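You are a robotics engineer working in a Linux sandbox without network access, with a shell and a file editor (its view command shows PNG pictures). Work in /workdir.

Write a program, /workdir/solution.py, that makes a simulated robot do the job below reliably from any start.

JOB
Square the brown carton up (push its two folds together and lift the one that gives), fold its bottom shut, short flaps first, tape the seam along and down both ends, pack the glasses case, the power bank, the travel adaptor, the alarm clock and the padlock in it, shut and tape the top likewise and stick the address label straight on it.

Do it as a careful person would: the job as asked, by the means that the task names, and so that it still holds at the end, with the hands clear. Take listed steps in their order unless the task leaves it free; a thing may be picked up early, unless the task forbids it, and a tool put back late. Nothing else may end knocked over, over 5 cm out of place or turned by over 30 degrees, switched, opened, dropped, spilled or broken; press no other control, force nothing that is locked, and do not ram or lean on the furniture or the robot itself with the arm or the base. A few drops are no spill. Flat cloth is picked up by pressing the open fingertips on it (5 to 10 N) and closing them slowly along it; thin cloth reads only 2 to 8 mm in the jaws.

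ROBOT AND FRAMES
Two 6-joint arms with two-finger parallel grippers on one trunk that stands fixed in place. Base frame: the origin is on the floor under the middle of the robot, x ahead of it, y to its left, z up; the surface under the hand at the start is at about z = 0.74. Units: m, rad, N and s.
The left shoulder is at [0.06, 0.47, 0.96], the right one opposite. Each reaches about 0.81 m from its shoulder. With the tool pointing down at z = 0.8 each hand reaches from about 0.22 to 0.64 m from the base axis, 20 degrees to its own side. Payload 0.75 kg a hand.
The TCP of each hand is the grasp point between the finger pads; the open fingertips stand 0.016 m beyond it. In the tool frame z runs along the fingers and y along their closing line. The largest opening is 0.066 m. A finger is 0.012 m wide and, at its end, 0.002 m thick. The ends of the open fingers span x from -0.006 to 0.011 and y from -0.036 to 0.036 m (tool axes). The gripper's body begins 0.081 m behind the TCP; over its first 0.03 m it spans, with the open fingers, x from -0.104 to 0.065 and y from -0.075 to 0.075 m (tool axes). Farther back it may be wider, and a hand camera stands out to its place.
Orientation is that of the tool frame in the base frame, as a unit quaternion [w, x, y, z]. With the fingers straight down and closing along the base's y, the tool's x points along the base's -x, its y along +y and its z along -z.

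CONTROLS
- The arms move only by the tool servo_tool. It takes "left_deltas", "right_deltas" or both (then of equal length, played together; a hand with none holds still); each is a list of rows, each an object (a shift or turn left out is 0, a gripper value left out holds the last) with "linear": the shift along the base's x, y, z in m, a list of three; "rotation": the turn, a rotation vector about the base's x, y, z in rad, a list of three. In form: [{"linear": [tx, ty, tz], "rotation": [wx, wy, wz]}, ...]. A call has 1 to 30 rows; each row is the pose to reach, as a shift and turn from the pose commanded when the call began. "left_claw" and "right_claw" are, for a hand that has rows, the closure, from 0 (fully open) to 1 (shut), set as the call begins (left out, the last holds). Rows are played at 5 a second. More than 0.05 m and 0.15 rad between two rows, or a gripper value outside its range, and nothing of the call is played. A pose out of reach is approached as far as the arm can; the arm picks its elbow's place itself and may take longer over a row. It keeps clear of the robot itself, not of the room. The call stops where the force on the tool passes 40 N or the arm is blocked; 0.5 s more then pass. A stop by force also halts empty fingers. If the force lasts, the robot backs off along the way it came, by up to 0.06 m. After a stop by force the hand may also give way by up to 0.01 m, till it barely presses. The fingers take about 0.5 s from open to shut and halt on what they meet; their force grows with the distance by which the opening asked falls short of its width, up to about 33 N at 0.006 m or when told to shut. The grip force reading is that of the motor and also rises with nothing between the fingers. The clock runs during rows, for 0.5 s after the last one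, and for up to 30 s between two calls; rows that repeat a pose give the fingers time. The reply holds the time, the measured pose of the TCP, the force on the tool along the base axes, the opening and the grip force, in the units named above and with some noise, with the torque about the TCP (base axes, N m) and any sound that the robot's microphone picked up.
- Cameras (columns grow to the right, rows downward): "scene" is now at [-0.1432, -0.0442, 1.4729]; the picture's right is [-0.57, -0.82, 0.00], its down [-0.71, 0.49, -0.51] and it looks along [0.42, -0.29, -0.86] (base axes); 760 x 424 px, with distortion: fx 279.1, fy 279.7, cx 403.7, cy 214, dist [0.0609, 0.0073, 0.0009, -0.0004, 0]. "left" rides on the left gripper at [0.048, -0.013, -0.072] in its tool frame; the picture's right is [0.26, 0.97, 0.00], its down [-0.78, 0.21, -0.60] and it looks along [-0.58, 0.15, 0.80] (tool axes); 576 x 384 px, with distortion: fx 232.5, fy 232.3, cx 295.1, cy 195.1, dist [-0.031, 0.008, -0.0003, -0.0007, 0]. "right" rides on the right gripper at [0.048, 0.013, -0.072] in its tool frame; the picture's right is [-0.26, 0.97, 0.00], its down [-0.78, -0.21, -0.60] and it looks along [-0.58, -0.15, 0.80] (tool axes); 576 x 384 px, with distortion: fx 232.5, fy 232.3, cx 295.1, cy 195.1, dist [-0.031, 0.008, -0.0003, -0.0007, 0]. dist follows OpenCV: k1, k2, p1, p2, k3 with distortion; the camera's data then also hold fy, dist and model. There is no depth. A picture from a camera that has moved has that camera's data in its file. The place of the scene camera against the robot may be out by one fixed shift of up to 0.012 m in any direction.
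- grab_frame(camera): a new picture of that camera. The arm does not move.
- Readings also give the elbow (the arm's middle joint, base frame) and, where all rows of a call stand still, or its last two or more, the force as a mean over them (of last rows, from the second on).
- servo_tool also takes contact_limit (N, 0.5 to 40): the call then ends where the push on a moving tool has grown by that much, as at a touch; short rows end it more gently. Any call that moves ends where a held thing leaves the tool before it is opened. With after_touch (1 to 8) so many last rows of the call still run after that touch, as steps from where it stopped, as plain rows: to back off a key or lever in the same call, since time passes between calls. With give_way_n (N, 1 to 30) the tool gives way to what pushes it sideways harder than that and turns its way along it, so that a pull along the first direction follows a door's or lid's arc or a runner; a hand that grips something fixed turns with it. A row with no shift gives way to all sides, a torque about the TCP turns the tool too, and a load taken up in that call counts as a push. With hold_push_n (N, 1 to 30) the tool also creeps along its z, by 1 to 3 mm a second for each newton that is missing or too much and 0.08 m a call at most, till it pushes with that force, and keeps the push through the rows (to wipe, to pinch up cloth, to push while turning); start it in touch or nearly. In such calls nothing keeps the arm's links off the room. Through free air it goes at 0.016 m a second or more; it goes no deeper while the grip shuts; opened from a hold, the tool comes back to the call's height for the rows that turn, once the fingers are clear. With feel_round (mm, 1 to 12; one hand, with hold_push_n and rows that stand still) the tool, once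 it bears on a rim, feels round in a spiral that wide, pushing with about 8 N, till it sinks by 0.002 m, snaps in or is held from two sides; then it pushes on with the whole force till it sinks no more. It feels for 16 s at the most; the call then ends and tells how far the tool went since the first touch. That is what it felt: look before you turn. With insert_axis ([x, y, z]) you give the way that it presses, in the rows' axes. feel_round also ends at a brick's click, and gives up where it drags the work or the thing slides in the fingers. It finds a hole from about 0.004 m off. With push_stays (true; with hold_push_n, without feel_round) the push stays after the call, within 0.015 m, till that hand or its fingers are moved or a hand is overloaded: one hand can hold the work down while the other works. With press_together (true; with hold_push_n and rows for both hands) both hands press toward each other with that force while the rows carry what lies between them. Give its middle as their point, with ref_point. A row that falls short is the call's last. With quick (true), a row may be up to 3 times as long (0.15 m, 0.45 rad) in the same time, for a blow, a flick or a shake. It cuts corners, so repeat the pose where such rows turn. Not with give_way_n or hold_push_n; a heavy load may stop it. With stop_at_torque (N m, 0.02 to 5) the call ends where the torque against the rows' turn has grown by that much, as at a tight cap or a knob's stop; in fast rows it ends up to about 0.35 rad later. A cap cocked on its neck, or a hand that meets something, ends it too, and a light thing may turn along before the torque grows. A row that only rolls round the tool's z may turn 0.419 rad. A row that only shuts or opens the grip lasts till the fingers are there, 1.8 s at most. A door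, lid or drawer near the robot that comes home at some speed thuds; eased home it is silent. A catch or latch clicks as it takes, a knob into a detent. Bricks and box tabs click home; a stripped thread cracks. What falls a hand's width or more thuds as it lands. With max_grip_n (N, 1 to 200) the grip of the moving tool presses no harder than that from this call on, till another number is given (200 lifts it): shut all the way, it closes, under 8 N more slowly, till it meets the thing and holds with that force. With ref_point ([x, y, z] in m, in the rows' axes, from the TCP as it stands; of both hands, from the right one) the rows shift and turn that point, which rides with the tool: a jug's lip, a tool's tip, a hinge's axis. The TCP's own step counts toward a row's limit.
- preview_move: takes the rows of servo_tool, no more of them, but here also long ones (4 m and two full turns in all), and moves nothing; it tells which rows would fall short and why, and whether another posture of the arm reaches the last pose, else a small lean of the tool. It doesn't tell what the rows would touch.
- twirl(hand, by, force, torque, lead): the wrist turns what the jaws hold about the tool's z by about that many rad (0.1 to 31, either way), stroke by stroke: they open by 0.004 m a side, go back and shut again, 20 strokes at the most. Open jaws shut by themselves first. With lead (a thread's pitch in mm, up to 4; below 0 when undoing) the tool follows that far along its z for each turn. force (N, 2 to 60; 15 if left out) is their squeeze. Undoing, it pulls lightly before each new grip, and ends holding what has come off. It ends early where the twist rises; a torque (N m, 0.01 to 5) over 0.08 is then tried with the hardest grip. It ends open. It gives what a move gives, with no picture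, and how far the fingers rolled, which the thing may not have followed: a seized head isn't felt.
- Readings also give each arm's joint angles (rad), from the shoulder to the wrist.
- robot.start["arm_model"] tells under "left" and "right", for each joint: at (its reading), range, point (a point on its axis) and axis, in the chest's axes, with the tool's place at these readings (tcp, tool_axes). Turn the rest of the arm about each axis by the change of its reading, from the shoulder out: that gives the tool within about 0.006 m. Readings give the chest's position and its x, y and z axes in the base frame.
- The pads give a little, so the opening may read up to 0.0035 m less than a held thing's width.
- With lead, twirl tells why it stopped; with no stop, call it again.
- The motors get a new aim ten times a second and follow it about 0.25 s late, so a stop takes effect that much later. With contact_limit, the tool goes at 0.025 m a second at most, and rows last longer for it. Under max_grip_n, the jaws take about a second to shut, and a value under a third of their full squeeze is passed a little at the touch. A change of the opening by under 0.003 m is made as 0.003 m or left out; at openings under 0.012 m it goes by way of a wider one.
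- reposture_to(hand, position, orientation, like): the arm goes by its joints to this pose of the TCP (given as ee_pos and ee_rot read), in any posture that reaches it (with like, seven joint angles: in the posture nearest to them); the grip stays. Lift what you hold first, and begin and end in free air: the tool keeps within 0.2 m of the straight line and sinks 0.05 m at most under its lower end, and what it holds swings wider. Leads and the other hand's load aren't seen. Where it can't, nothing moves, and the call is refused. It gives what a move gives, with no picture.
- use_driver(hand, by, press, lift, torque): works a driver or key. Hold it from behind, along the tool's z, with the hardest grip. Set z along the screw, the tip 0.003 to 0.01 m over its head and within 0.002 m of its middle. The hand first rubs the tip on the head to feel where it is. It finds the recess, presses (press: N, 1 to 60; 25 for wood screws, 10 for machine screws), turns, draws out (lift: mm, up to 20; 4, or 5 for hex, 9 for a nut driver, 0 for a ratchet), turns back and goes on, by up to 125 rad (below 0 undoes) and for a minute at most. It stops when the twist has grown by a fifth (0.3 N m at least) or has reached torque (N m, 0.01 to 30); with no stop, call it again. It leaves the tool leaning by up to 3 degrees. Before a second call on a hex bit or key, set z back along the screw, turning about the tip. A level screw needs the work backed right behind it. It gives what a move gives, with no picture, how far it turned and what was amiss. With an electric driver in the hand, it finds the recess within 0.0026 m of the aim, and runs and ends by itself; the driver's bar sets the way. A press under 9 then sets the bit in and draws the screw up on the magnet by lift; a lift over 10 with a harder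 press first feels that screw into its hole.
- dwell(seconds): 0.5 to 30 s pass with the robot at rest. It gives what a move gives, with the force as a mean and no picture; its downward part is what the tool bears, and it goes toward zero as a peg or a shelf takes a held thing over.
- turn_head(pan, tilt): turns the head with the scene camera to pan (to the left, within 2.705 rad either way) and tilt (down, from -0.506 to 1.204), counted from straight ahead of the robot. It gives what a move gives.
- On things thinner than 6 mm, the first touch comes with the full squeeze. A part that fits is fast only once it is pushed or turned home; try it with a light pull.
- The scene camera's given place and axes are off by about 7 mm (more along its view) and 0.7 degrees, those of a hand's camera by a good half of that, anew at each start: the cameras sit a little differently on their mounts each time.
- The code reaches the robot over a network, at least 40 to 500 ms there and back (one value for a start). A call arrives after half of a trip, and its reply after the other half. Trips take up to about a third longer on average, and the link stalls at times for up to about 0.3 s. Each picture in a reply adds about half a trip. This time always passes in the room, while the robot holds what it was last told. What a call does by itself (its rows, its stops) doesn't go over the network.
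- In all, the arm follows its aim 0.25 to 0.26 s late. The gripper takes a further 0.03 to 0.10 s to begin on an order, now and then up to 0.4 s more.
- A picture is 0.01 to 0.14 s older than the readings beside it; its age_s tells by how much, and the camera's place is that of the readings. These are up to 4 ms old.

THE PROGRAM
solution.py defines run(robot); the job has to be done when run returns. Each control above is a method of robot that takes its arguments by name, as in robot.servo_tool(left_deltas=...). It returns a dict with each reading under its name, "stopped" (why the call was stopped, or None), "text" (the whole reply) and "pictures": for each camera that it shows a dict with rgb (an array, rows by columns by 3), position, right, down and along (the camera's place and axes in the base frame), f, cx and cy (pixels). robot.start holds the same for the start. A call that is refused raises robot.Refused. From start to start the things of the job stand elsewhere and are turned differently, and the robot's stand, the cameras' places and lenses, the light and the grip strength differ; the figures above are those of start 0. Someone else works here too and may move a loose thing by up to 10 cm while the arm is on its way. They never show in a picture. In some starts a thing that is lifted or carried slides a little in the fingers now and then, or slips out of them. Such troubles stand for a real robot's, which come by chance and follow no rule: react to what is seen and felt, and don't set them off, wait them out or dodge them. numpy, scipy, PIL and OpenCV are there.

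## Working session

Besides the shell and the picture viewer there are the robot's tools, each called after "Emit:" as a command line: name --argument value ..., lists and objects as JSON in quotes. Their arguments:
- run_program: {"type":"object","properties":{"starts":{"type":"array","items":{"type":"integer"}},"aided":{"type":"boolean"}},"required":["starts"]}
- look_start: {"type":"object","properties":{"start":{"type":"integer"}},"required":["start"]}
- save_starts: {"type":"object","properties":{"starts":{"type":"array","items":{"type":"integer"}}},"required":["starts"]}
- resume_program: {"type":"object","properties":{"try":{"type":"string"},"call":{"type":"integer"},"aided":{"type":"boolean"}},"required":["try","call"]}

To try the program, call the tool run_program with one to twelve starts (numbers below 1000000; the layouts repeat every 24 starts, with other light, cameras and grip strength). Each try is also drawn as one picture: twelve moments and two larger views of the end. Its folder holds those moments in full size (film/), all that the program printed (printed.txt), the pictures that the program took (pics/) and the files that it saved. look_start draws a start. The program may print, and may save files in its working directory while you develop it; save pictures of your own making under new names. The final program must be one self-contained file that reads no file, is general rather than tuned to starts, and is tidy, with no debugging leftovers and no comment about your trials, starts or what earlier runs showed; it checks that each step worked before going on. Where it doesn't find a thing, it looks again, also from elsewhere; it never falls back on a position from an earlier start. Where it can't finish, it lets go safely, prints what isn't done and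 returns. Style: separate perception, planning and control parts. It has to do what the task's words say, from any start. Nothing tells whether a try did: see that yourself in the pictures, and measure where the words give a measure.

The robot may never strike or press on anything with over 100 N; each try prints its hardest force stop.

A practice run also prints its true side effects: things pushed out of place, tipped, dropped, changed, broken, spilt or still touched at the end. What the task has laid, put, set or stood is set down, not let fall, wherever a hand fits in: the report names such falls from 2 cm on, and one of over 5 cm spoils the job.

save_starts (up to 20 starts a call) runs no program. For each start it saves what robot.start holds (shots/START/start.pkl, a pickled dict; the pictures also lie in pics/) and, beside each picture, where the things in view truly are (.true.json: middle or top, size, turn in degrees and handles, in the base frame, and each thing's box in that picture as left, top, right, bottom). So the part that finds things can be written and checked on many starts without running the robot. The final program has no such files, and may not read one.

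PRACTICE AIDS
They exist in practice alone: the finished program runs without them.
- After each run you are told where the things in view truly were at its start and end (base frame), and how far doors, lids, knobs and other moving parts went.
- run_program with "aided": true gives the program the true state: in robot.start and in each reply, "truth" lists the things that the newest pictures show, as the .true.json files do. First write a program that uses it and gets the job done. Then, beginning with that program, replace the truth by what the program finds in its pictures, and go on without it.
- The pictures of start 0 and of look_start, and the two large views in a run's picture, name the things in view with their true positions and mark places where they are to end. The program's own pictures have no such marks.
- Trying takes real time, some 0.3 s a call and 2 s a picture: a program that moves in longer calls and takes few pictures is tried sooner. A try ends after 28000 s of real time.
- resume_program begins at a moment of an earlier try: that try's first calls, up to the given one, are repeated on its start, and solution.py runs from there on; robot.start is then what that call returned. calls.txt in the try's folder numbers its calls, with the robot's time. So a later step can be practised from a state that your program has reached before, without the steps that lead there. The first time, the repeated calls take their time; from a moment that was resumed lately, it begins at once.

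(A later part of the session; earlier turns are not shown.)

```bash
cd /workdir; cat src/44_sites.py; cat src/40_route.py
```

```text
# ======================================================================== planning: where the carton is worked on

class Stage:
    """What one stage of the work needs: the hands' motions, and room and table for the carton, in its frame."""

    def __init__(self, motions, body, feet):
        self.motions = [(side, *stacked(filled_in(poses, 0.04, 0.16))) for side, poses in motions]
        self.body, self.feet = body, np.array([(w, u, TABLE_Z) for w, u in feet]).reshape(-1, 3)

    def __add__(self, other):
        both = Stage([], np.r_[self.body, other.body], np.r_[self.feet, other.feet][:, :2])
        both.motions = self.motions + other.motions
        return both

    def rate(self, sites, table, blocks, floor=-0.5):
        """For sites (x, y, yaw), how well the stage can be done there: 1 is amply, 0 barely."""
        R, origin = about(2, rad(sites[:, 2])), np.c_[sites[:, :2], np.zeros(len(sites))]
        feet = origin[:, None] + self.feet @ R.swapaxes(1, 2)
        score = on_table(table, feet).min(1) / 0.02
        live = score > floor
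        body = origin[live, None] + self.body @ R[live].swapaxes(1, 2)
        score[live] = np.minimum(score[live], np.min([block.distance(body).min(1) for block in blocks], 0) / 0.02)
        for clear in (False, True):
            for side, p, axes in self.motions:
                live = score > floor
                room, paths = best_postures(side, origin[live, None] + p @ R[live].swapaxes(1, 2), R[live, None] @ axes)
                rating = clearance(side, paths, hand_balls(), blocks).min(1) / 0.015 if clear else room / 0.15
                score[live] = np.minimum(score[live], rating)
        return score

    def swept(self, site):
        """Balls (x, y, z, radius) that the carton and the arms pass through at a site."""
        balls = [np.c_[site.world(self.body), np.full(len(self.body), 0.015)]]
        for side, p, axes in self.motions:
            centres, radii = arm_balls(side, best_postures(side, site.world(p), site.R @ axes)[1], hand_balls())
            balls.append(np.c_[centres.reshape(-1, 3), np.tile(radii, len(centres))])
        return np.concatenate(balls)


def on_table(table, points):
    """How far points lie within the table's edges."""
    return -Block(BASE, table[:2], table[2:4], (0, 2)).distance(points)


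def slab(w, u, z, step=0.03):
    """Points that fill a level rectangle."""
    ws, us = (np.linspace(low, high, int((high - low) / step) + 2) for low, high in (w, u))
    return np.array([(a, b, z) for a in ws for b in us])


FOOTPRINT = slab((-0.102, 0.102), (-0.129, 0.129), TABLE_Z + 0.01)
FLAT_PRINT = slab((-0.148, 0.148), (-0.32, 0.13), TABLE_Z + 0.01)
TUBE_HULL = np.r_[tuple(slab((-0.148, 0.148), (-0.129, 0.129), z) for z in (-0.102, 0, 0.102))]
HALF_SHUT_HULL = np.r_[tuple(slab((-0.102, 0.102), (-0.129, 0.129), z) for z in (-0.157, -0.06, 0.04))]
STANDING_FEET = ((-0.06, -0.12), (-0.06, 0.12))


def sliding_stage(hold):
    return Stage([(side, [hold(end, gap) for gap in (0.035, 0)]) for side, end in END_OF.items()], FOOTPRINT, ())


def squaring_stage():
    rising = [at_rising_fold(2, 0.02)] + [raising_fold(shear) for shear, _, _ in SQUARING] + [at_rising_fold(140, 0.06)]
    motions = [('left', [shifted(at_low_fold(0.02), 0.04 * Z), at_low_fold(), LEFT_ASIDE]), ('right', rising)]
    motions += [(side, [shifted(standing_up(*step, end), -0.06 * Y) for step in ((0, 0.84),) + STANDING_UP[:2]])
                for side, end in END_OF.items()]
    return Stage(motions, FLAT_PRINT, ((-0.06, -0.32), (-0.06, 0.14)))


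def standing_up_stage():
    return Stage([(side, [standing_up(*step, end) for step in STANDING_UP] + [standing_up(*STANDING_UP[-1], end, 0.03)])
                  for side, end in END_OF.items()], FOOTPRINT, STANDING_FEET)


def closing_stage(top):
    motions = [(side, [on_short_flap(end, 0, top, 0.03)] + [on_short_flap(end, angle, top) for angle in (0, 60, most)])
               for side, end, most in (('left', 1, 100), ('right', -1, 118))]
    motions += [('left', [pinching(side, 0, top, 0.15)] + [pinching(side, angle, top) for angle in (0, 40, 78)])
                for side in (1, -1)]
    motions += [('right', [fork(top, 0.1), fork(top, 0)])]
    return Stage(motions, FOOTPRINT, ((-0.07, -0.11), (-0.07, 0.11))) + sliding_stage(partial(beside_standing, top))


def taping_stage(top):
    motions = [('right', taping_way(top) + [taping(0.165, -0.037, -35, top)]), ('left', holding_way(top)),
               ('right', [pressing_near_flap(40, top, 0.04), pressing_near_flap(90, top)])]
    feet = ((-0.09, 0), (-0.03, 0.06)) if top == HIGH_TOP else ((-0.05, -0.02), (-0.04, 0.06))
    return Stage(motions, FOOTPRINT, feet) + sliding_stage(partial(beside_standing, top))


def gun_stage():
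    body = slab((-0.15, 0.16), (-0.06, 0.06), GUN_Z)
    return Stage([('right', [at_gun(back=0.08), at_gun(), at_gun(GUN_DROOP)])], body, body[:, :2])


def turning_stage():
    return Stage([(side, [turning_over(*TURNING_OVER[0], end, 0.03)]
                   + [turning_over(*step, end) for step in TURNING_OVER])
                  for side, end in END_OF.items()], FOOTPRINT, STANDING_FEET)


def packing_stage():
    return Stage([('right', stowing(name)) for name in ITEMS], FOOTPRINT, STANDING_FEET)


class LabellingStage(Stage):
    """The left hand comes to the label as far askew as it needs to, and the carton has to keep out of its way."""

    def __init__(self, label):
        options = {skew: best_postures('left', *stacked(filled_in(label.poses(peeling(skew)))))
                   for skew in range(0, -45, -5)}
        self.skew = max(options, key=lambda skew: min(options[skew][0], 0.2) + skew / 400)
        self.at_feeder = arm_balls('left', options[self.skew][1], hand_balls(MAX_OPENING / 2))
        dabs = [dabbing(LABEL_SPOT.at(w, u, 0), gap)
                for w, u, gap in ((0.06, 0.03, 0.05), (0.06, 0.03, 0), (-0.06, -0.03, 0))]
        super().__init__([('left', laying(self.skew) + leaving_label(self.skew)), ('right', dabs)],
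                         FOOTPRINT, STANDING_FEET)
        self.motions += sliding_stage(partial(beside_standing, LOW_TOP, lean=-15)).motions

    def rate(self, sites, table, blocks, floor=-0.5):
        score, (centres, radii) = super().rate(sites, table, blocks, floor), self.at_feeder
        for number in np.flatnonzero(score > floor):
            carton = Block(Frame(*sites[number]), (-0.102, 0.102), (-0.129, 0.129), (0, LOW_TOP))
            score[number] = min(score[number], (carton.distance(centres) - radii).min() / 0.003)
        return score


SITES = np.stack(np.meshgrid(np.arange(0.3, 0.58, 0.01), np.arange(-0.42, -0.05, 0.015), np.arange(-10, 55, 4)), -1)


def choose_site(stage, table, blocks, near):
    """The best site for a stage, also if the carton is a little off it; among ample ones, the nearest to a frame."""
    sites = SITES.reshape(-1, 3)
    for floor in (0.3, -0.5, -9):
        score = np.maximum(stage.rate(sites, table, blocks, floor), floor).reshape(SITES.shape[:-1])
        if score.max() > floor + 0.5:
            break
    merit = np.minimum(score, 1) + np.minimum(minimum_filter(score, 3), 0.7)
    return Frame(*sites[np.argmax(merit.ravel() - 2 * norm((sites - near.numbers) * (1, 1, 0.003), axis=1))])


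def plan_sites(table, blocks, flat, label):
    """For each stage of the work, the stage and a site that is near to the neighbouring stage's."""
    right_of_middle = Frame(0.42, -0.27, 25)
    plan = {}
    for name, stage, near in (('tape bottom', taping_stage(HIGH_TOP), right_of_middle),
                              ('shut bottom', closing_stage(HIGH_TOP), 'tape bottom'),
                              ('stand up', standing_up_stage(), 'shut bottom'), ('square', squaring_stage(), flat),
                              ('turn over', turning_stage(), 'tape bottom'),
                              ('pack', turning_stage() + packing_stage(), Frame(0.42, -0.3, 12)),
                              ('tape top', taping_stage(LOW_TOP), right_of_middle),
                              ('shut top', closing_stage(LOW_TOP), 'tape top'),
                              ('label', LabellingStage(label), 'tape top')):
        plan[name] = stage, choose_site(stage, table, blocks, plan[near][1] if near in plan else near)
    return plan


def frames_between(a, b, count):
    ends = np.array([a.numbers, (b.x, b.y, a.yaw + wrap(b.yaw - a.yaw))])
    return [Frame(*values) for values in np.linspace(*ends, count)]


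def plan_slide(start, goal, body, table, blocks):
    """Frames along which a carton with these body points slides past the blocks."""
    halfway = frames_between(start, goal, 3)[1]

    def way(bend):
        middle = Frame(*(halfway.numbers + bend))
        return frames_between(start, middle, 4) + frames_between(middle, goal, 4)[1:]

    def merit(bend):
        points = np.array([frame.world(body) for frame in way(bend)[1:]])
        room = min(min(block.distance(points).min() for block in blocks), halfway.x + bend[0] - table[0] - 0.05)
        return min(room, 0.02) - 0.05 * norm(bend * (1, 1, 0.003))

    swing = wrap(goal.yaw - start.yaw) / 2
    return way(max(np.array(list(product((0, -0.025, -0.05), (0, -0.03, 0.03), (0, -swing, swing)))), key=merit))


def rate_motion(side, poses, blocks):
    """How well an arm reaches along poses, and how clear it keeps of the blocks: 1 is amply, 0 barely."""
    room, path = best_postures(side, *stacked(filled_in(poses, 0.04, 0.16)))
    return vec(room / 0.15, clearance(side, path, hand_balls(), blocks).min() / 0.015)


def rate_slide(hold, frames, blocks):
    """How well the arms take the carton through frames with a hold(end, gap): 1 is amply, 0 barely."""
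    ways = {side: [frames[0].pose(hold(end, 0.035)), *(frame.pose(hold(end, 0)) for frame in frames),
                   frames[-1].pose(hold(end, 0.035))] for side, end in END_OF.items()}
    ratings = [min(1, *rate_motion(side, way, blocks) / 0.6) for side, way in ways.items()]
    return 0.8 * min(ratings) + 0.2 * max(ratings)


def plan_shift(top, start, goal, table, blocks):
    """The frame to slide the standing carton to next on its way to a goal, and the hold for that.

    Only the level left hand grips well enough to draw it along W; the carton is turned back if that hand has no room.
    """
    def best(first, last, backs, leans):
        holds = [partial(beside_standing, top, lean=lean, w=w) for w in (0, 0.045, -0.045) for lean in leans]
        slides = {back: plan_slide(first, last.moved(yaw=-back), FOOTPRINT, table, blocks) for back in backs}
        return max(((rate_slide(hold, frames, blocks) - 0.03 * back, frames[-1], hold)
                    for back, frames in slides.items() for hold in holds), key=lambda option: option[0])

    if abs(start.local(goal.origin)[0]) > 0.015:
        direct, turned = (best(first, goal, (0, 8, 16), [0]) for first in (start, start.moved(yaw=-14)))
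        if direct[0] > min(turned[0] - 0.3, 0.2):
            return direct[1:]
        goal = start.moved(yaw=-14)
    return best(start, goal, [0], (0, 15, -15))[1:]


def plan_turn(start, goal, steps, hold, body, blocks):
    """How to turn the carton through steps (angle, height) on its way between two frames, clear of the blocks.

    body(angle) gives its points about the hands' axis. Gives a rating, the frames and the steps.
    """
    angles, heights = np.transpose(steps)
    progress = (angles - angles[0]) / (angles[-1] - angles[0])
    bulge = np.minimum(1.5 * np.sin(np.pi * progress), 1)
    straight = start.numbers + np.outer(progress, frames_between(start, goal, 2)[1].numbers - start.numbers)

    def way(back, aside, lift):
        frames = [Frame(*numbers).moved(-back * part, -aside * part) for numbers, part in zip(straight, bulge)]
        lifted = np.c_[angles, heights + lift * bulge]
        marks = np.c_[[frame.numbers for frame in frames], lifted]
        marks = np.linspace(marks[:-1], marks[1:], 3, axis=1).reshape(-1, 5)[1:-1]
        points = np.array([Frame(*mark[:3]).world(body(mark[3]) + mark[4] * Z) for mark in marks])
        ratings = [1, min(block.distance(points).min() for block in blocks) / 0.02]
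        for side, end in END_OF.items():
            poses = [frame.pose(hold(*step, end)) for frame, step in zip(frames, lifted)]
            ratings += list(rate_motion(side, poses, blocks) + (0, 0.3))
        return min(ratings) + 0.2 * np.minimum(ratings, 1).mean() - 2 * norm((back, aside, lift)), frames, lifted

    return max((way(*bend) for bend in product((0, 0.02, 0.04, 0.06), (0, 0.03, -0.03), (0, 0.02, 0.04))),
               key=lambda result: result[0])


def plan_flat_slide(start, goal, table, blocks):
    """The legs of the flat carton's way, each as its frames and the hands' poses on it.

    One hand cannot turn the carton. It presses in the middle, and only brings it to where both hands reach it.
    """
    askew = Frame(goal.x, goal.y, start.yaw)
    both = {side: on_flat_carton(side, u, frames_between(askew, goal, 3)[1]) for side, u in zip(SIDES, (0.095, -0.17))}
    stage = Stage([(side, [shifted(pose, 0.04 * Z), pose]) for side, pose in both.items()],
                  FLAT_PRINT, ((-0.05, -0.097),))
    shifts = np.array(list(product(np.arange(-0.05, 0.09, 0.01), np.arange(-0.06, 0.07, 0.01), [0])))
    merit = np.minimum(stage.rate(askew.numbers + shifts, table, blocks, -9), 1.2) - 5 * norm(shifts, axis=1)
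    middle = Frame(*(askew.numbers + shifts[np.argmax(merit)]))
    direct, first, second = (plan_slide(a, b, FLAT_PRINT, table, blocks)
                             for a, b in ((start, goal), (start, middle), (middle, goal)))
    left_ways = ([frame.pose(shifted(both['left'], rise * Z)) for frame in direct] for rise in (0, 0.04))
    if start.gap(middle)[0] < 0.02 or all(best_postures('left', *stacked(way))[0] > 0.05 for way in left_ways):
        return [(direct, both)]
    return [(first, {'right': on_flat_carton('right', -0.03, first[3])}), (second, both)]


# ======================================================================== planning

JOINT_REACH = vec(0.5, 0.5, 0.4, 0.15, 0.2, 0.1)      # about how far the hand goes per rad of each joint
ROBOT_BODY = [Block(BASE, (-0.5, 0.18), (-0.59, 0.59), (0, 0.835))] + [
    Block(Frame(0.06, y, 0), (-0.07, 0.06), (-0.06, 0.06), (0, 1.0)) for y in (0.47, -0.47)]


def clearance(side, q, hand, blocks, other=None):
    """Least distance of the arm from the blocks and from the other arm's balls, for each posture."""
    centres, radii = arm_balls(side, q, hand)
    gaps = np.min([block.distance(centres) for block in blocks], 0) - radii
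    if other is not None:
        apart = norm(centres[..., None, :] - other[0], axis=-1) - other[1]
        gaps = np.minimum(gaps, apart.min(-1) - radii)
    return gaps.min(-1)


def filled_in(poses, step=0.03, angle=0.12):
    """The straight ways between poses, cut into short steps."""
    dense = [poses[0]]
    for a, b in zip(poses, poses[1:]):
        n = int(separation(a, b, step, angle)) + 1
        dense += between(a, b, np.arange(1, n + 1) / n)
    return dense


def best_postures(side, p, R, now=None):
    """For motions given as poses (..., steps), the slack and the postures with the better of the two wrist postures."""
    pairs = inverse(side, p, R)
    paths = follow(pairs[..., None, :, :, :], pairs[..., 0, :, :])
    room = slack(paths)
    merit = room if now is None else np.minimum(room, 0.15) - 0.002 * np.abs(paths[..., 0, :] - now).sum(-1)
    first = merit[..., 0] > merit[..., 1]
    return (np.where(first, room[..., 0], room[..., 1]),
            np.where(first[..., None, None], paths[..., 0, :, :], paths[..., 1, :, :]))


def ways_out(side, q):
    """Postures with the hand drawn up or back from where it is in the posture q."""
    p, R = forward(side, q)
    steps = np.array([length * unit(up * Z - back * R[:, 2])
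                      for up, back in ((1, 0), (1, 1), (0, 1)) for length in (0.04, 0.1)])
    return follow(inverse(side, (p + steps)[:, None], R), q)[:, 0]


def leg(a, b):
    """The corners of the way between two postures. The wrist passes straight only while all other joints rest."""
    if a[4] * b[4] >= 0:
        return np.array([a, b])
    straight = a + (b - a) * a[4] / (a[4] - b[4])
    return np.array([a, *(straight + np.clip(end[4], -0.25, 0.25) * np.eye(6)[4] for end in (a, b)), b])


def plan_route(side, start, goal, gap, margin):
    """Postures from start to goal whose joining legs keep gap(postures) above the margin."""
    ends = np.array([start, goal])
    gaps_at_ends = gap(ends)

    def free(q):
        away = norm((q[:, None] - ends) * JOINT_REACH, axis=-1)
        return gap(q) > np.minimum(margin, (gaps_at_ends - 0.002 + 0.2 * away).min(1))

    def leg_is_free(*postures):
        corners = leg(*postures)
        return all(free(np.linspace(a, b, int(norm((b - a) * JOINT_REACH) / 0.012) + 2)).all()
                   for a, b in zip(corners, corners[1:]))

    if leg_is_free(start, goal):
        return leg(start, goal)
    random = np.random.default_rng(0)
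    nodes, new, tested = ends, np.r_[ways_out(side, start), ways_out(side, goal)], {(0, 1): False}
    for spread in (0.12, 0.25, 0.4, 0.6, 0.9):
        along = np.clip(random.uniform(-0.4, 1.4, (90, 1)), 0, 1)
        noise = random.normal(size=(90, 6)) * vec(0.6, 1, 1, 0.7, 1, 0.5) - vec(0, 0.8, 0, 0, 0, 0)
        new = np.clip(np.r_[new, start + along * (goal - start) + spread * noise], JOINT_LOW + 0.1, JOINT_HIGH - 0.1)
        new = new[(new[:, 2] > ELBOW_BENT) & (np.abs(new[:, 4]) > 0.25)]
        nodes, new = np.r_[nodes, new[free(new)]], new[:0]
        cost = norm((nodes[:, None] - nodes) * JOINT_REACH, axis=-1) + 0.05
        for (i, j), is_free in tested.items():
            if not is_free:
                cost[i, j] = cost[j, i] = np.inf
        for _ in range(250):
            length, previous = dijkstra(cost, indices=1, return_predecessors=True)
            if not np.isfinite(length[0]):
                break
            route = [0]
            while route[-1] != 1:
                route.append(previous[route[-1]])
            for i, j in zip(route, route[1:]):
                edge = min(i, j), max(i, j)
                if edge not in tested:
                    tested[edge] = leg_is_free(nodes[i], nodes[j])
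                if not tested[edge]:
                    cost[i, j] = cost[j, i] = np.inf
                    break
            else:
                return np.concatenate([[start]] + [leg(*nodes[[i, j]])[1:] for i, j in zip(route, route[1:])])
    if margin > 0.005:
        return plan_route(side, start, goal, gap, margin / 3)
    raise Trouble(f'the {side} arm finds no free way')


def paced(side, route, pace):
    """Postures along a route, one for each row; the hand pauses for a row at each corner."""
    rows, fractions = [], np.linspace(0, 1, 41)
    for a, b in zip(route, route[1:]):
        p, R = forward(side, np.linspace(a, b, 41))
        turns = norm(rotvec_of(R[1:] @ R[:-1].transpose(0, 2, 1)), axis=1)
        steps = np.maximum(np.maximum(norm(np.diff(p, axis=0), axis=1) / 0.04, turns / 0.12), np.abs(b - a).max() / 8)
        steps = np.cumsum(np.r_[0, steps / pace + 1e-6])
        marks = np.linspace(0, steps[-1], int(steps[-1]) + 2)[1:]
        rows += [a + f * (b - a) for f in np.interp(marks, steps, fractions)] + [b]
    return rows[:-1]
```

```bash
cd /workdir; cat src/34_finding.py; cat src/50_control.py
```

```text
# ======================================================================== perception: finding things

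# for each item: its colour, one that it shows at least in part, and one that it never shows
ITEM_LOOKS = {'glasses case': (is_purple, is_purple, is_green), 'power bank': (is_navy_or_its_gloss, is_navy, is_green),
              'travel adaptor': (is_white_or_shaded, is_white, is_green),
              'alarm clock': (either(is_green, is_white, is_pale_green), is_green, is_purple),
              'padlock': (either(is_brass, is_board, is_glare), is_brass, is_red_or_orange)}


def morphed(mask, kind, width):
    """A mask with its gaps closed or its strips removed, up to a width in cells."""
    disc = cv2.getStructuringElement(cv2.MORPH_ELLIPSE, (int(width) | 1,) * 2)
    return cv2.morphologyEx(mask.astype(np.uint8), kind, disc, borderType=cv2.BORDER_CONSTANT, borderValue=0) > 0


def patches(view, colour, z, area, step=0.003, closing=0.0, opening=0.006):
    """The patches of a colour on the level z, without gaps and strips up to a width; largest first, as points."""
    grid = level_grid(area[:2], area[2:], z, step)
    mask = morphed(morphed(view.shows(colour, grid), cv2.MORPH_CLOSE, closing / step), cv2.MORPH_OPEN, opening / step)
    _, labels, stats, _ = cv2.connectedComponentsWithStats(mask.astype(np.uint8), connectivity=4)
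    return [grid[labels == 1 + i] for i in np.argsort(-stats[1:, cv2.CC_STAT_AREA])[:30]]


def rectangle(points):
    """The least rectangle round some points: a frame with W along its longer side, its length and its width."""
    centre, (a, b), angle = cv2.minAreaRect(points[:, :2].astype(np.float32))
    return Frame(*centre, angle + 90 * (b > a)), max(a, b), min(a, b)


def find_table(view):
    """The table's edges: least and most x, least and most y, and its turn."""
    parts = patches(view, is_table, TABLE_Z, (0.1, 1.4, -1.4, 0.8), 0.005)
    points = np.concatenate([part for part in parts if len(part) > 0.15 * len(parts[0])])
    low, high = np.percentile(points, (0.3, 99.7), axis=0)
    return vec(low[0], high[0], low[1], high[1], 0)


def find_flat_carton(view, table, near=None):
    """The frame of the flat carton, which may hang over the table's near edge; or None."""
    area = table[0] + 0.012, 0.8, table[2] + 0.02, table[3] - 0.02
    middles = [rectangle(points)[0] for points in patches(view, is_board, TABLE_Z + 0.01, area, 0.004, 0.02, 0.16)[:2]]
    guesses = [Frame(m.x, m.y, wrap(m.yaw - 90, 180)).moved(w, INNER_W / 2) for m in middles for w in (0, -0.04)]
    fits = [place([view], lying_carton(BASE, 2), guess, is_board, (0.03, 0.03, 8), reaches=(12, 8, 4, 2))
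            for guess in guesses + [near] if guess]
    frame, share = max(fits, key=lambda entry: entry[1], default=(None, 0))
    return frame if share > 0.4 else None


def place(views, solids, guess, colour, spread=(0.02, 0.02, 20), **options):
    """Fit solids that stand in a frame; gives the frame and the share of their contour that agrees."""
    values, share = fit(views, lambda v: [Frame(*v).world(solid) for solid in solids], (guess.x, guess.y, guess.yaw),
                        spread, colour, **options)
    return Frame(*values), share


def pixels_for(view, length, point):
    return length * view.focal[0] / norm(point - view.position)


def footprints(view, colour, area, height, step):
    """A grid on the table, with 1 where a thing of this colour and height may stand, -1 where not, 0 if unseen."""
    grid = level_grid(area[:2], area[2:], TABLE_Z, step)
    pixels = view.project(grid + np.multiply.outer((0.15, 0.5, 0.85), height * Z)[:, None, None])
    values, inside = view.colours(pixels), view.inside(pixels)
    own = np.array([morphed(level, cv2.MORPH_CLOSE, 0.012 / step) for level in colour(*values) & inside])
    return grid, np.where((inside & ~own & ~is_dark(*values)).any(0), -1, own.mean(0) ** 0.5).astype(np.float32)


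def find_item(view, name, area, cover=(), step=0.003):
    """The frame of an item within this area of the table, but not behind the blocks `cover`; or None."""
    item, (colour, telltale, rival) = ITEMS[name], ITEM_LOOKS[name]
    grid, own = footprints(view, colour, area, item.height, step)
    telling, rivalling = (view.shows(c, grid + 0.6 * item.height * Z).astype(np.float32) for c in (telltale, rival))
    telling[own == 0] = 0.5
    allowed = in_sight(view.position, grid + item.height * Z, cover)
    extent = step * (int(item.length / 2 / step) + 8.5)
    window = level_grid((step / 2 - extent, extent), (step / 2 - extent, extent), 0, step)
    best = 0.35, None
    for yaw in range(0, 180 if item.length > 1.5 * item.width else 90, 10):
        beyond = (np.abs(Frame(0, 0, yaw).local(window)[..., :2]) - (item.length / 2, item.width / 2)).max(-1)
        inner, ring = (part / part.sum() for part in (beyond < 0, (beyond > 0.003) & (beyond < 0.012)))
        score = allowed * (cv2.filter2D(own, -1, inner - ring) / 2 + np.minimum(cv2.filter2D(own, -1, inner) - 0.3, 0)
                           + np.minimum(3 * cv2.filter2D(telling - 3 * rivalling, -1, inner) - 0.5, 0))
        if score.max() > best[0]:
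            best = score.max(), Frame(*grid.reshape(-1, 3)[score.argmax(), :2], yaw)
    if best[1] is None:
        return None
    guess = toward_shackle(view, best[1]) if name == 'padlock' else best[1]
    reach = max(pixels_for(view, 0.015, guess.at(0, 0, TABLE_Z)), 4)
    return place([view], [item_solid(name)], guess, colour, (0.012, 0.012, 8), reaches=np.geomspace(reach, 2, 5))[0]


def shows_inside(view, name, carton):
    """Whether a view from above shows an item's colour in the open carton."""
    floor = carton.world(level_grid((-0.09, 0.09), (-0.115, 0.115), FLOOR + 0.02, 0.003))
    colour = is_white_or_shaded if name == 'travel adaptor' else ITEM_LOOKS[name][1]
    return morphed(view.shows(colour, floor), cv2.MORPH_OPEN, 3).sum() > 30


def toward_shackle(view, body):
    """The padlock's frame, turned so that W points to the steel beside its body."""
    shackle = level_grid((0.027, 0.043), (-0.012, 0.013), TABLE_Z + 0.01, 0.003).reshape(-1, 3)
    frames = [body.moved(yaw=yaw) for yaw in range(0, 360, 5)]
    r, b, light = view.colours(view.project(np.array([frame.world(shackle) for frame in frames])))
    grey = np.where((r > 0.3) | (r < 0) | (np.abs(b + 0.1) > 0.15) | (light < -1.1), 0, r - b).mean(1)
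    steel = grey + 0.3 * np.where(b < -0.35, 0, np.clip(light, -0.8, 0.3)).std(1)
    return frames[np.argmax(sum(np.roll(steel, shift) for shift in range(-2, 3)))]


def find_gun(view, area):
    """The frame of the tape gun that lies on its side, or None."""
    found = [(None, 0.33)]
    for points in patches(view, is_red_or_orange, GUN_Z + 0.01, area, closing=0.03)[:2]:
        centre = points.mean(0)
        axis = np.linalg.svd(points - centre, full_matrices=False)[2][0]
        for way in (axis, -axis):
            guess = Frame(*centre[:2], heading(way) - 10).moved(w=-0.005)
            reach = max(pixels_for(view, 0.015, centre), 8)
            found.append(place([view], resting_gun('side', gun_solids()), guess, is_gun,
                               reaches=(reach, reach / 2, 3, 2)))
    return max(found, key=lambda result: result[1])[0]


def gun_pattern(rest, eye):
    """The points of the gun that rests this way which are seen from an eye in its frame, and the part of each."""
    solids = resting_gun(rest, [*gun_solids(), gun_plate(), *tape_solids()[1:]])
    rays = level_grid((-0.2, 0.2), (-0.13, 0.13), GUN_Z, 0.007).reshape(-1, 3) - eye
    depths = np.array([entry_depth(solid, eye, rays) for solid in solids])
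    hit = np.isfinite(depths.min(0))
    return eye + rays[hit] * depths.min(0)[hit, None], np.array([0, 1, 2, 1, 1])[depths.argmin(0)[hit]]


def gun_evidence(view):
    """For the gun's handle, its tape and its plate, how well each pixel of a view agrees with it."""
    values = view.colours(np.moveaxis(np.mgrid[:view.rgb.shape[0], :view.rgb.shape[1]], 0, -1)[..., ::-1])
    unlike = np.where(is_table(*values), -1.0, np.where(is_dark(*values), 0, -0.5))
    evidence = (np.where(is_red(*values), 2, 2 * unlike),
                np.where(is_gun(*values), 1, np.where(is_board(*values), 0, unlike)),
                np.where(either(is_steel, is_white)(*values), 1, unlike))
    return np.pad(evidence, ((0, 0), (1, 1), (1, 1)))


def match_gun(view, evidence, rest, guess, reach, step):
    """How well the gun that rests this way matches a view, at best, when it is shifted from a guess; and its frame."""
    points, parts = gun_pattern(rest, guess.local(view.position))
    shifts = level_grid((-reach, reach + 1e-6), (-reach, reach + 1e-6), 0, step).reshape(-1, 3)
    pixels = np.rint(view.project(guess.world(points + shifts[:, None]))).astype(int) + 1
    columns, rows = np.moveaxis(np.clip(pixels, 0, np.subtract(evidence.shape[:0:-1], 1)), -1, 0)
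    scores = evidence[parts, rows, columns].sum(1)
    return scores.max(), guess.moved(*shifts[scores.argmax(), :2]), rest


def find_fallen_gun(view, area):
    """The tape gun's frame, or None, and the way that it rests. What is red on it is its handle or its roll's hub."""
    evidence, found = gun_evidence(view), [(100, None, 'side')]
    reds = [points.mean(0) for points in patches(view, is_red, GUN_Z + 0.01, area + (-0.03, 0, -0.03, 0))[:3]]
    for rest in GUN_RESTS if reds else ():
        best = max((match_gun(view, evidence, rest, Frame(*red[:2], yaw).moved(w=w), 0.036, 0.012)
                    for red, yaw, w in product(reds, range(0, 360, 15), (-0.04, 0.1))), key=lambda match: match[0])
        found += [match_gun(view, evidence, rest, best[1].moved(yaw=yaw), 0.012, 0.003) for yaw in range(-10, 11, 2)]
    return max(found, key=lambda match: match[0])[1:]


def find_roller(view, roller, axes, top):
    """Where the held gun's roller rests on this top, by its black end; or None. Its place is given roughly."""
    places = level_grid(*(roller[:2, None] + (-0.03, 0.03)), top + ROLLER_RADIUS, 0.001).reshape(-1, 3)

    def light(*rings):
        points = np.array([(radius * cos(angle), radius * sin(angle), 0.0255)
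                           for radius, angles in rings for angle in angles])
        return view.colours(view.project(places[:, None] + points @ axes.T))[2].mean(1)

    contrast = light((0.016, range(-150, 60, 15))) - light((0.004, range(0, 360, 90)), (0.009, range(0, 360, 30)))
    return places[contrast.argmax()] if contrast.max() > 0.4 else None


def find_seam(view, frame, top):
    """The frame of the shut carton, set onto the dark line between its long flaps if that shows."""
    frames = [frame.moved(w, 0, yaw) for w in np.arange(-0.02, 0.02, 0.001) for yaw in np.arange(-4, 4.1, 0.4)]
    strip = level_grid((-0.006, 0.007), (-0.115, 0.04), top, 0.006)
    light = view.colours(view.project(np.array([f.world(strip) for f in frames])))[2]
    darkness = np.clip(np.minimum(light[:, 0], light[:, 2]) - light[:, 1], -0.05, 0.3).mean(1)
    return frames[darkness.argmax()] if darkness.max() > 0.04 else frame


def shows_tape(view, frame, top, number, turned=0):
    """Whether a place of the seam is yellower than the board beside it; the carton may be turned over by an angle."""
    u, depth = SEAM[number]
    w, middle = np.arange(-0.08, 0.081, 0.004), (TABLE_Z + top) / 2 * Z
    points = middle + (np.outer(w, X) + (0, u, top - depth) - middle) @ turn(Y, turned)
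    r, b, light = view.colours(view.project(frame.world(points)))
    seen = either(is_board, is_tape)(r, b, light)
    strip, beside = (r - b)[seen & (np.abs(w) < 0.015)], (r - b)[seen & (np.abs(w) > 0.035)]
    return len(strip) > 1 and len(beside) > 1 and np.median(strip) - np.median(beside) > 0.22


def find_label(view, z, area):
    """The frame of the label on the level z, with W along it and away from the robot; or None."""
    found = [(None, 0.4)]
    for points in patches(view, is_label, z, area, closing=0.012)[:4]:
        guess, length, width = rectangle(points)
        if 0.7 < length / LABEL_LENGTH < 1.3 and 0.7 < width / LABEL_WIDTH < 1.3:
            found.append(place([view], [label_solid(z)], Frame(guess.x, guess.y, wrap(guess.yaw, 180)), is_label,
                               cover=is_purple))
    return max(found, key=lambda result: result[1])[0]


def shows_label(view, frame):
    """Whether the label lies in this frame on its feeder."""
    points = frame.world(level_grid((-0.02, 0.05), (-0.035, 0.036), LABEL_Z, 0.005))
    return view.shows(is_label, points).mean() > 0.3


def find_card(view, table, label):
    """A block round the card that stands at the back of the table, or None."""
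    feeder = label.world(brick((-0.08, 0.09), (-0.07, 0.07), (TABLE_Z, LABEL_Z + 0.01)))
    for points in patches(view, is_white, TABLE_Z, (0.6, 1.0, table[2] + 0.1, table[3] - 0.1), closing=0.02)[:1]:
        points = points[np.isinf(entry_depth(feeder, view.position, points - view.position))]
        if len(points) > 1000:
            corners = points[ConvexHull(points[:, :2]).vertices]
            edges = np.roll(corners, -1, 0) - corners
            foot = np.argmax(-edges[:, 1] - np.abs(edges[:, 0]))
            frame = Frame(*corners[foot, :2], heading(edges[foot]) + 90)
            w, u, _ = frame.local(points).T
            return Block(frame, (-0.005, 0.15), (u[w < 0.04].min() - 0.01, u[w < 0.04].max() + 0.01), (0, 1.02))
    return None


# ======================================================================== control

ROW_TIME = 0.2
FORCE_STEP = 2.5                       # most that a push changes from row to row
AWAY = vec(-0.9, -0.8, 2.15, 0, 1.45, 0)


class Stopped(Trouble):
    """A move ended early: the arm met something, or what it held left the fingers."""


class FellShort(Stopped):
    """An arm did not get to a pose from the posture that it was in."""


class Arm:
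    """One arm's state. Poses and postures here are true ones, not readings."""

    def __init__(self, side):
        self.side = side
        self.offsets = np.zeros(6)     # true joint angles minus their readings
        self.mount = np.zeros(6)       # turn and shift of the hand camera on its mount
        self.push, self.pushing = ZERO, ZERO       # the force wanted, and how far it is built up
        self.push_point = FINGERTIP
        self.load = None               # mass, and its place in the tool frame
        self.held = np.zeros((0, 4))   # balls that fill what the hand holds
        self.taken = None              # that thing's name, a frame on the table, and a way of poses to put it there
        self.direction = np.zeros(6)   # the way that each joint last moved

    def read(self, reply):
        self.reading = np.delete(reply[self.side + '_joint angles'], 2)
        self.read_position = vec(*reply[self.side + '_ee_pos'])
        self.opening = reply[self.side + '_opening']

    @property
    def pose(self):
        p, R = forward(self.side, self.reading + self.offsets)
        return p + self.read_position - forward(self.side, self.reading)[0], R

    @property
    def aim(self):
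        return forward(self.side, self.posture)

    @property
    def balls(self):
        return np.r_[hand_balls(self.opening), self.held]

    def command_for(self, q):
        """The joint command at which the soft joints settle on q, with the load and the push."""
        weight = own_weight(self.side, q)
        p, R = forward(self.side, q)
        loads = [(p + R @ self.push_point, self.pushing, 6)]
        if self.load:
            loads.append((p + R @ self.load[1], 9.81 * self.load[0] * Z, 6))
        friction = 0.00085 * vec(2, 5 + 1.3 * abs(weight[1]), 3 + 1.3 * abs(weight[2]), 3, 3, 3)
        return q - self.offsets - SAG * weight + GIVE * joint_torques(self.side, q, loads) + friction * self.direction

    def step_to(self, q):
        """Advance by one row; gives the posture to command."""
        self.direction = np.clip(self.direction + (q - self.posture) / 0.003, -1, 1)
        change = self.push - self.pushing
        self.pushing = self.pushing + change * min(1, FORCE_STEP / (norm(change) + 1e-9))
        self.posture = q
        return self.command_for(q)

    def recalibrate(self, offsets, mount):
        self.posture = self.posture + offsets - self.offsets
        self.offsets, self.mount = offsets, mount

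    def empty(self):
        self.held, self.taken, self.load, self.push_point = self.held[:0], None, None, FINGERTIP

    def settle(self):
        """Take the present place for the aim, as after a stop."""
        self.push, self.pushing, self.direction = ZERO, ZERO, np.zeros(6)
        self.posture = self.reading + self.offsets
        self.commanded = self.command_for(self.posture)


class Rig:
    """Moves the two arms and takes pictures."""

    def __init__(self, robot):
        self.robot = robot
        self.arms = {side: Arm(side) for side in SIDES}
        self.left, self.right = self.arms['left'], self.arms['right']
        self.blocks = {'table': Block(BASE, (0, 2), (-2, 2), (0, TABLE_Z))}
        self.scene_error = np.zeros(6)
        self.sounds = []
        for arm in self.arms.values():
            arm.read(robot.start)
            arm.settle()

    def call(self, control, **arguments):
        try:
            reply = getattr(self.robot, control)(**arguments)
        except self.robot.Refused as refusal:
            raise Trouble(f'{control} was refused: {refusal}') from refusal
        if 'left_ee_pos' in reply:
            for arm in self.arms.values():
                arm.read(reply)
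        for line in reply['text'].splitlines():
            if line.startswith('heard:'):
                self.sounds += line[len('heard:'):].replace(',', ' ').split()
        return reply

    def heard(self, sound):
        """How often this was heard since the last time of asking for it."""
        count = self.sounds.count(sound)
        self.sounds = [other for other in self.sounds if other != sound]
        return count

    def look(self, camera='scene'):
        picture = self.call('grab_frame', camera=camera)['pictures'][camera]
        if camera == 'scene':
            return View(picture).correct(self.scene_error)
        arm = self.arms[camera]
        return View(picture, arm).correct(arm.mount, arm.offsets)

    def wait(self, seconds):
        self.call('dwell', seconds=seconds)

    def reposture(self, side, q):
        """Go by the joints; this also makes the commanded pose known exactly."""
        arm = self.arms[side]
        p, R = forward(side, arm.command_for(q))
        x, y, z, w = Rotation.from_matrix(R).as_quat()
        reply = self.call('reposture_to', hand=side, position=p.tolist(), orientation=[w, x, y, z],
                          like=np.insert(arm.command_for(q), 2, 0).tolist())
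        arm.posture, arm.commanded = q, arm.command_for(q)
        if reply['stopped']:
            arm.settle()
            raise Stopped(reply['stopped'])

    def play(self, paths, claws=None, **options):
        """Play one posture a row for each side in paths, and more rows while a push builds up."""
        arms = [self.arms[side] for side in paths]
        ramp = max(norm(arm.push - arm.pushing) for arm in arms) / FORCE_STEP
        rows = [np.array([arm.commanded for arm in arms])]
        for i in range(max(int(np.ceil(ramp - 1e-6)), *map(len, paths.values()))):
            row = np.array([arm.step_to(path[min(i, len(path) - 1)]) for arm, path in zip(arms, paths.values())])
            length = max(separation(forward(side, a), forward(side, b), 0.045, 0.135)
                         for side, a, b in zip(paths, rows[-1], row))
            rows += list(np.linspace(rows[-1], row, int(max(length, np.abs(row - rows[-1]).max() / 0.25)) + 2)[1:])
        for first in range(1, len(rows), 30):
            arguments = {side + '_claw': float(closure) for side, closure in (claws or {}).items()}
            for arm, postures in zip(arms, np.swapaxes(rows[first:first + 30], 0, 1)):
                p0, R0 = forward(arm.side, arm.commanded)
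                arguments[arm.side + '_deltas'] = [
                    {'linear': (p - p0).tolist(), 'rotation': rotvec_of(R @ R0.T).tolist()}
                    for p, R in zip(*forward(arm.side, postures))]
                arm.commanded = postures[-1]
            reply = self.call('servo_tool', **arguments, **options)
            if reply['stopped'] or 'out of reach' in reply['text']:
                for arm in arms:
                    arm.settle()
                raise Stopped(reply['stopped']) if reply['stopped'] else FellShort('an arm fell short')

    def move(self, speed=0.15, turn_speed=0.55, claws=None, contact_limit=None, **goals):
        """Straight moves of one hand or both together, each through a pose or a list of poses."""
        ways = {side: [self.arms[side].aim] + (goal if isinstance(goal, list) else [goal])
                for side, goal in goals.items()}
        legs = max(map(len, ways.values())) - 1
        ways = {side: way + way[-1:] * (legs + 1 - len(way)) for side, way in ways.items()}
        times = np.cumsum([0] + [1e-4 + max(separation(*way[i:i + 2], speed, turn_speed) for way in ways.values())
                                 for i in range(legs)])
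        rows = np.linspace(0, times[-1], int(times[-1] / ROW_TIME) + 2)[1:]
        progress = np.minimum(np.interp(rows, times, np.arange(legs + 1)), legs - 1e-9)
        paths = {}
        for side, way in ways.items():
            poses = [between(way[int(s)], way[int(s) + 1], [s % 1])[0] for s in progress]
            start = self.arms[side].posture
            path = steadied(np.r_[[start], follow(inverse(side, *stacked(poses)), start)])
            if joint_room(path[1:]) < -0.4 or largest_step(path) > 2:
                raise Trouble(f'the {side} arm cannot follow a move')
            paths[side] = path[1:]
        self.play(paths, claws, **({'contact_limit': contact_limit} if contact_limit else {}))

    def hold(self, rows=1, claws=None, sides=SIDES, **options):
        """Stand still for some rows, while a push changes or the jaws move."""
        self.play({side: [self.arms[side].posture] * rows for side in sides}, claws, **options)

    def grip(self, side, closure, rows=4, **options):
        self.hold(rows, {side: closure}, [side], **options)

    def press(self, rows=1, claws=None, **pushes):
        """Stand still while the hands come to push with these forces."""
        for side, push in pushes.items():
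            self.arms[side].push = push
        self.hold(rows, claws, list(pushes))

    def back_off(self, side):
        """Draw the fingers back and up, as far as the arm and the robot's body allow."""
        arm = self.arms[side]
        p, R = arm.aim
        for way in (0.04 * Z - 0.04 * R[:, 2], 0.02 * Z - 0.03 * R[:, 2], 0.04 * Z):
            path = follow(inverse(side, *stacked(filled_in([(p, R), (p + way, R)], 0.01))), arm.posture)
            gaps = clearance(side, path, arm.balls, ROBOT_BODY)
            if slack(path) > -0.1 and gaps.min() > min(0, gaps[0] - 0.001):
                return self.move(0.08, **{side: (p + way, R)})

    def gap(self, side):
        """A function from postures to their clearance in the room as it is now."""
        other = self.arms[SIDES[side == 'left']]
        blocks = ROBOT_BODY + list(self.blocks.values())
        balls = arm_balls(other.side, other.posture, other.balls)
        return lambda q: clearance(side, q, self.arms[side].balls, blocks, balls)

    def travel(self, side, goal, then=(), claw=None, margin=0.025):
        """Go round everything to a posture, or to a pose in the posture that suits the poses after it."""
        arm = self.arms[side]
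        if claw is not None:
            arm.opening = (1 - claw) * MAX_OPENING
        if isinstance(goal, tuple):
            room, path = best_postures(side, *stacked(filled_in([goal, *then])), arm.posture)
            if room < -0.15:
                raise Trouble(f'the {side} arm does not reach')
            goal = path[0]
        blocks = ROBOT_BODY + [block for name, block in self.blocks.items() if name != 'carton']
        if clearance(side, goal, arm.balls, blocks) < -0.008:
            raise Trouble(f'there is no room for the {side} hand')
        for _ in range(3):
            route = plan_route(side, arm.posture, goal, self.gap(side), margin)
            with suppress(FellShort):
                self.play({side: paced(side, route, 0.6 if arm.load else 1)}, None if claw is None else {side: claw})
                if np.abs(arm.reading + arm.offsets - goal).max() < 0.4:
                    return
                arm.settle()
            if separation(arm.pose, forward(side, goal), 0.05, 0.3) < 1:
                break
        self.reposture(side, goal)
```

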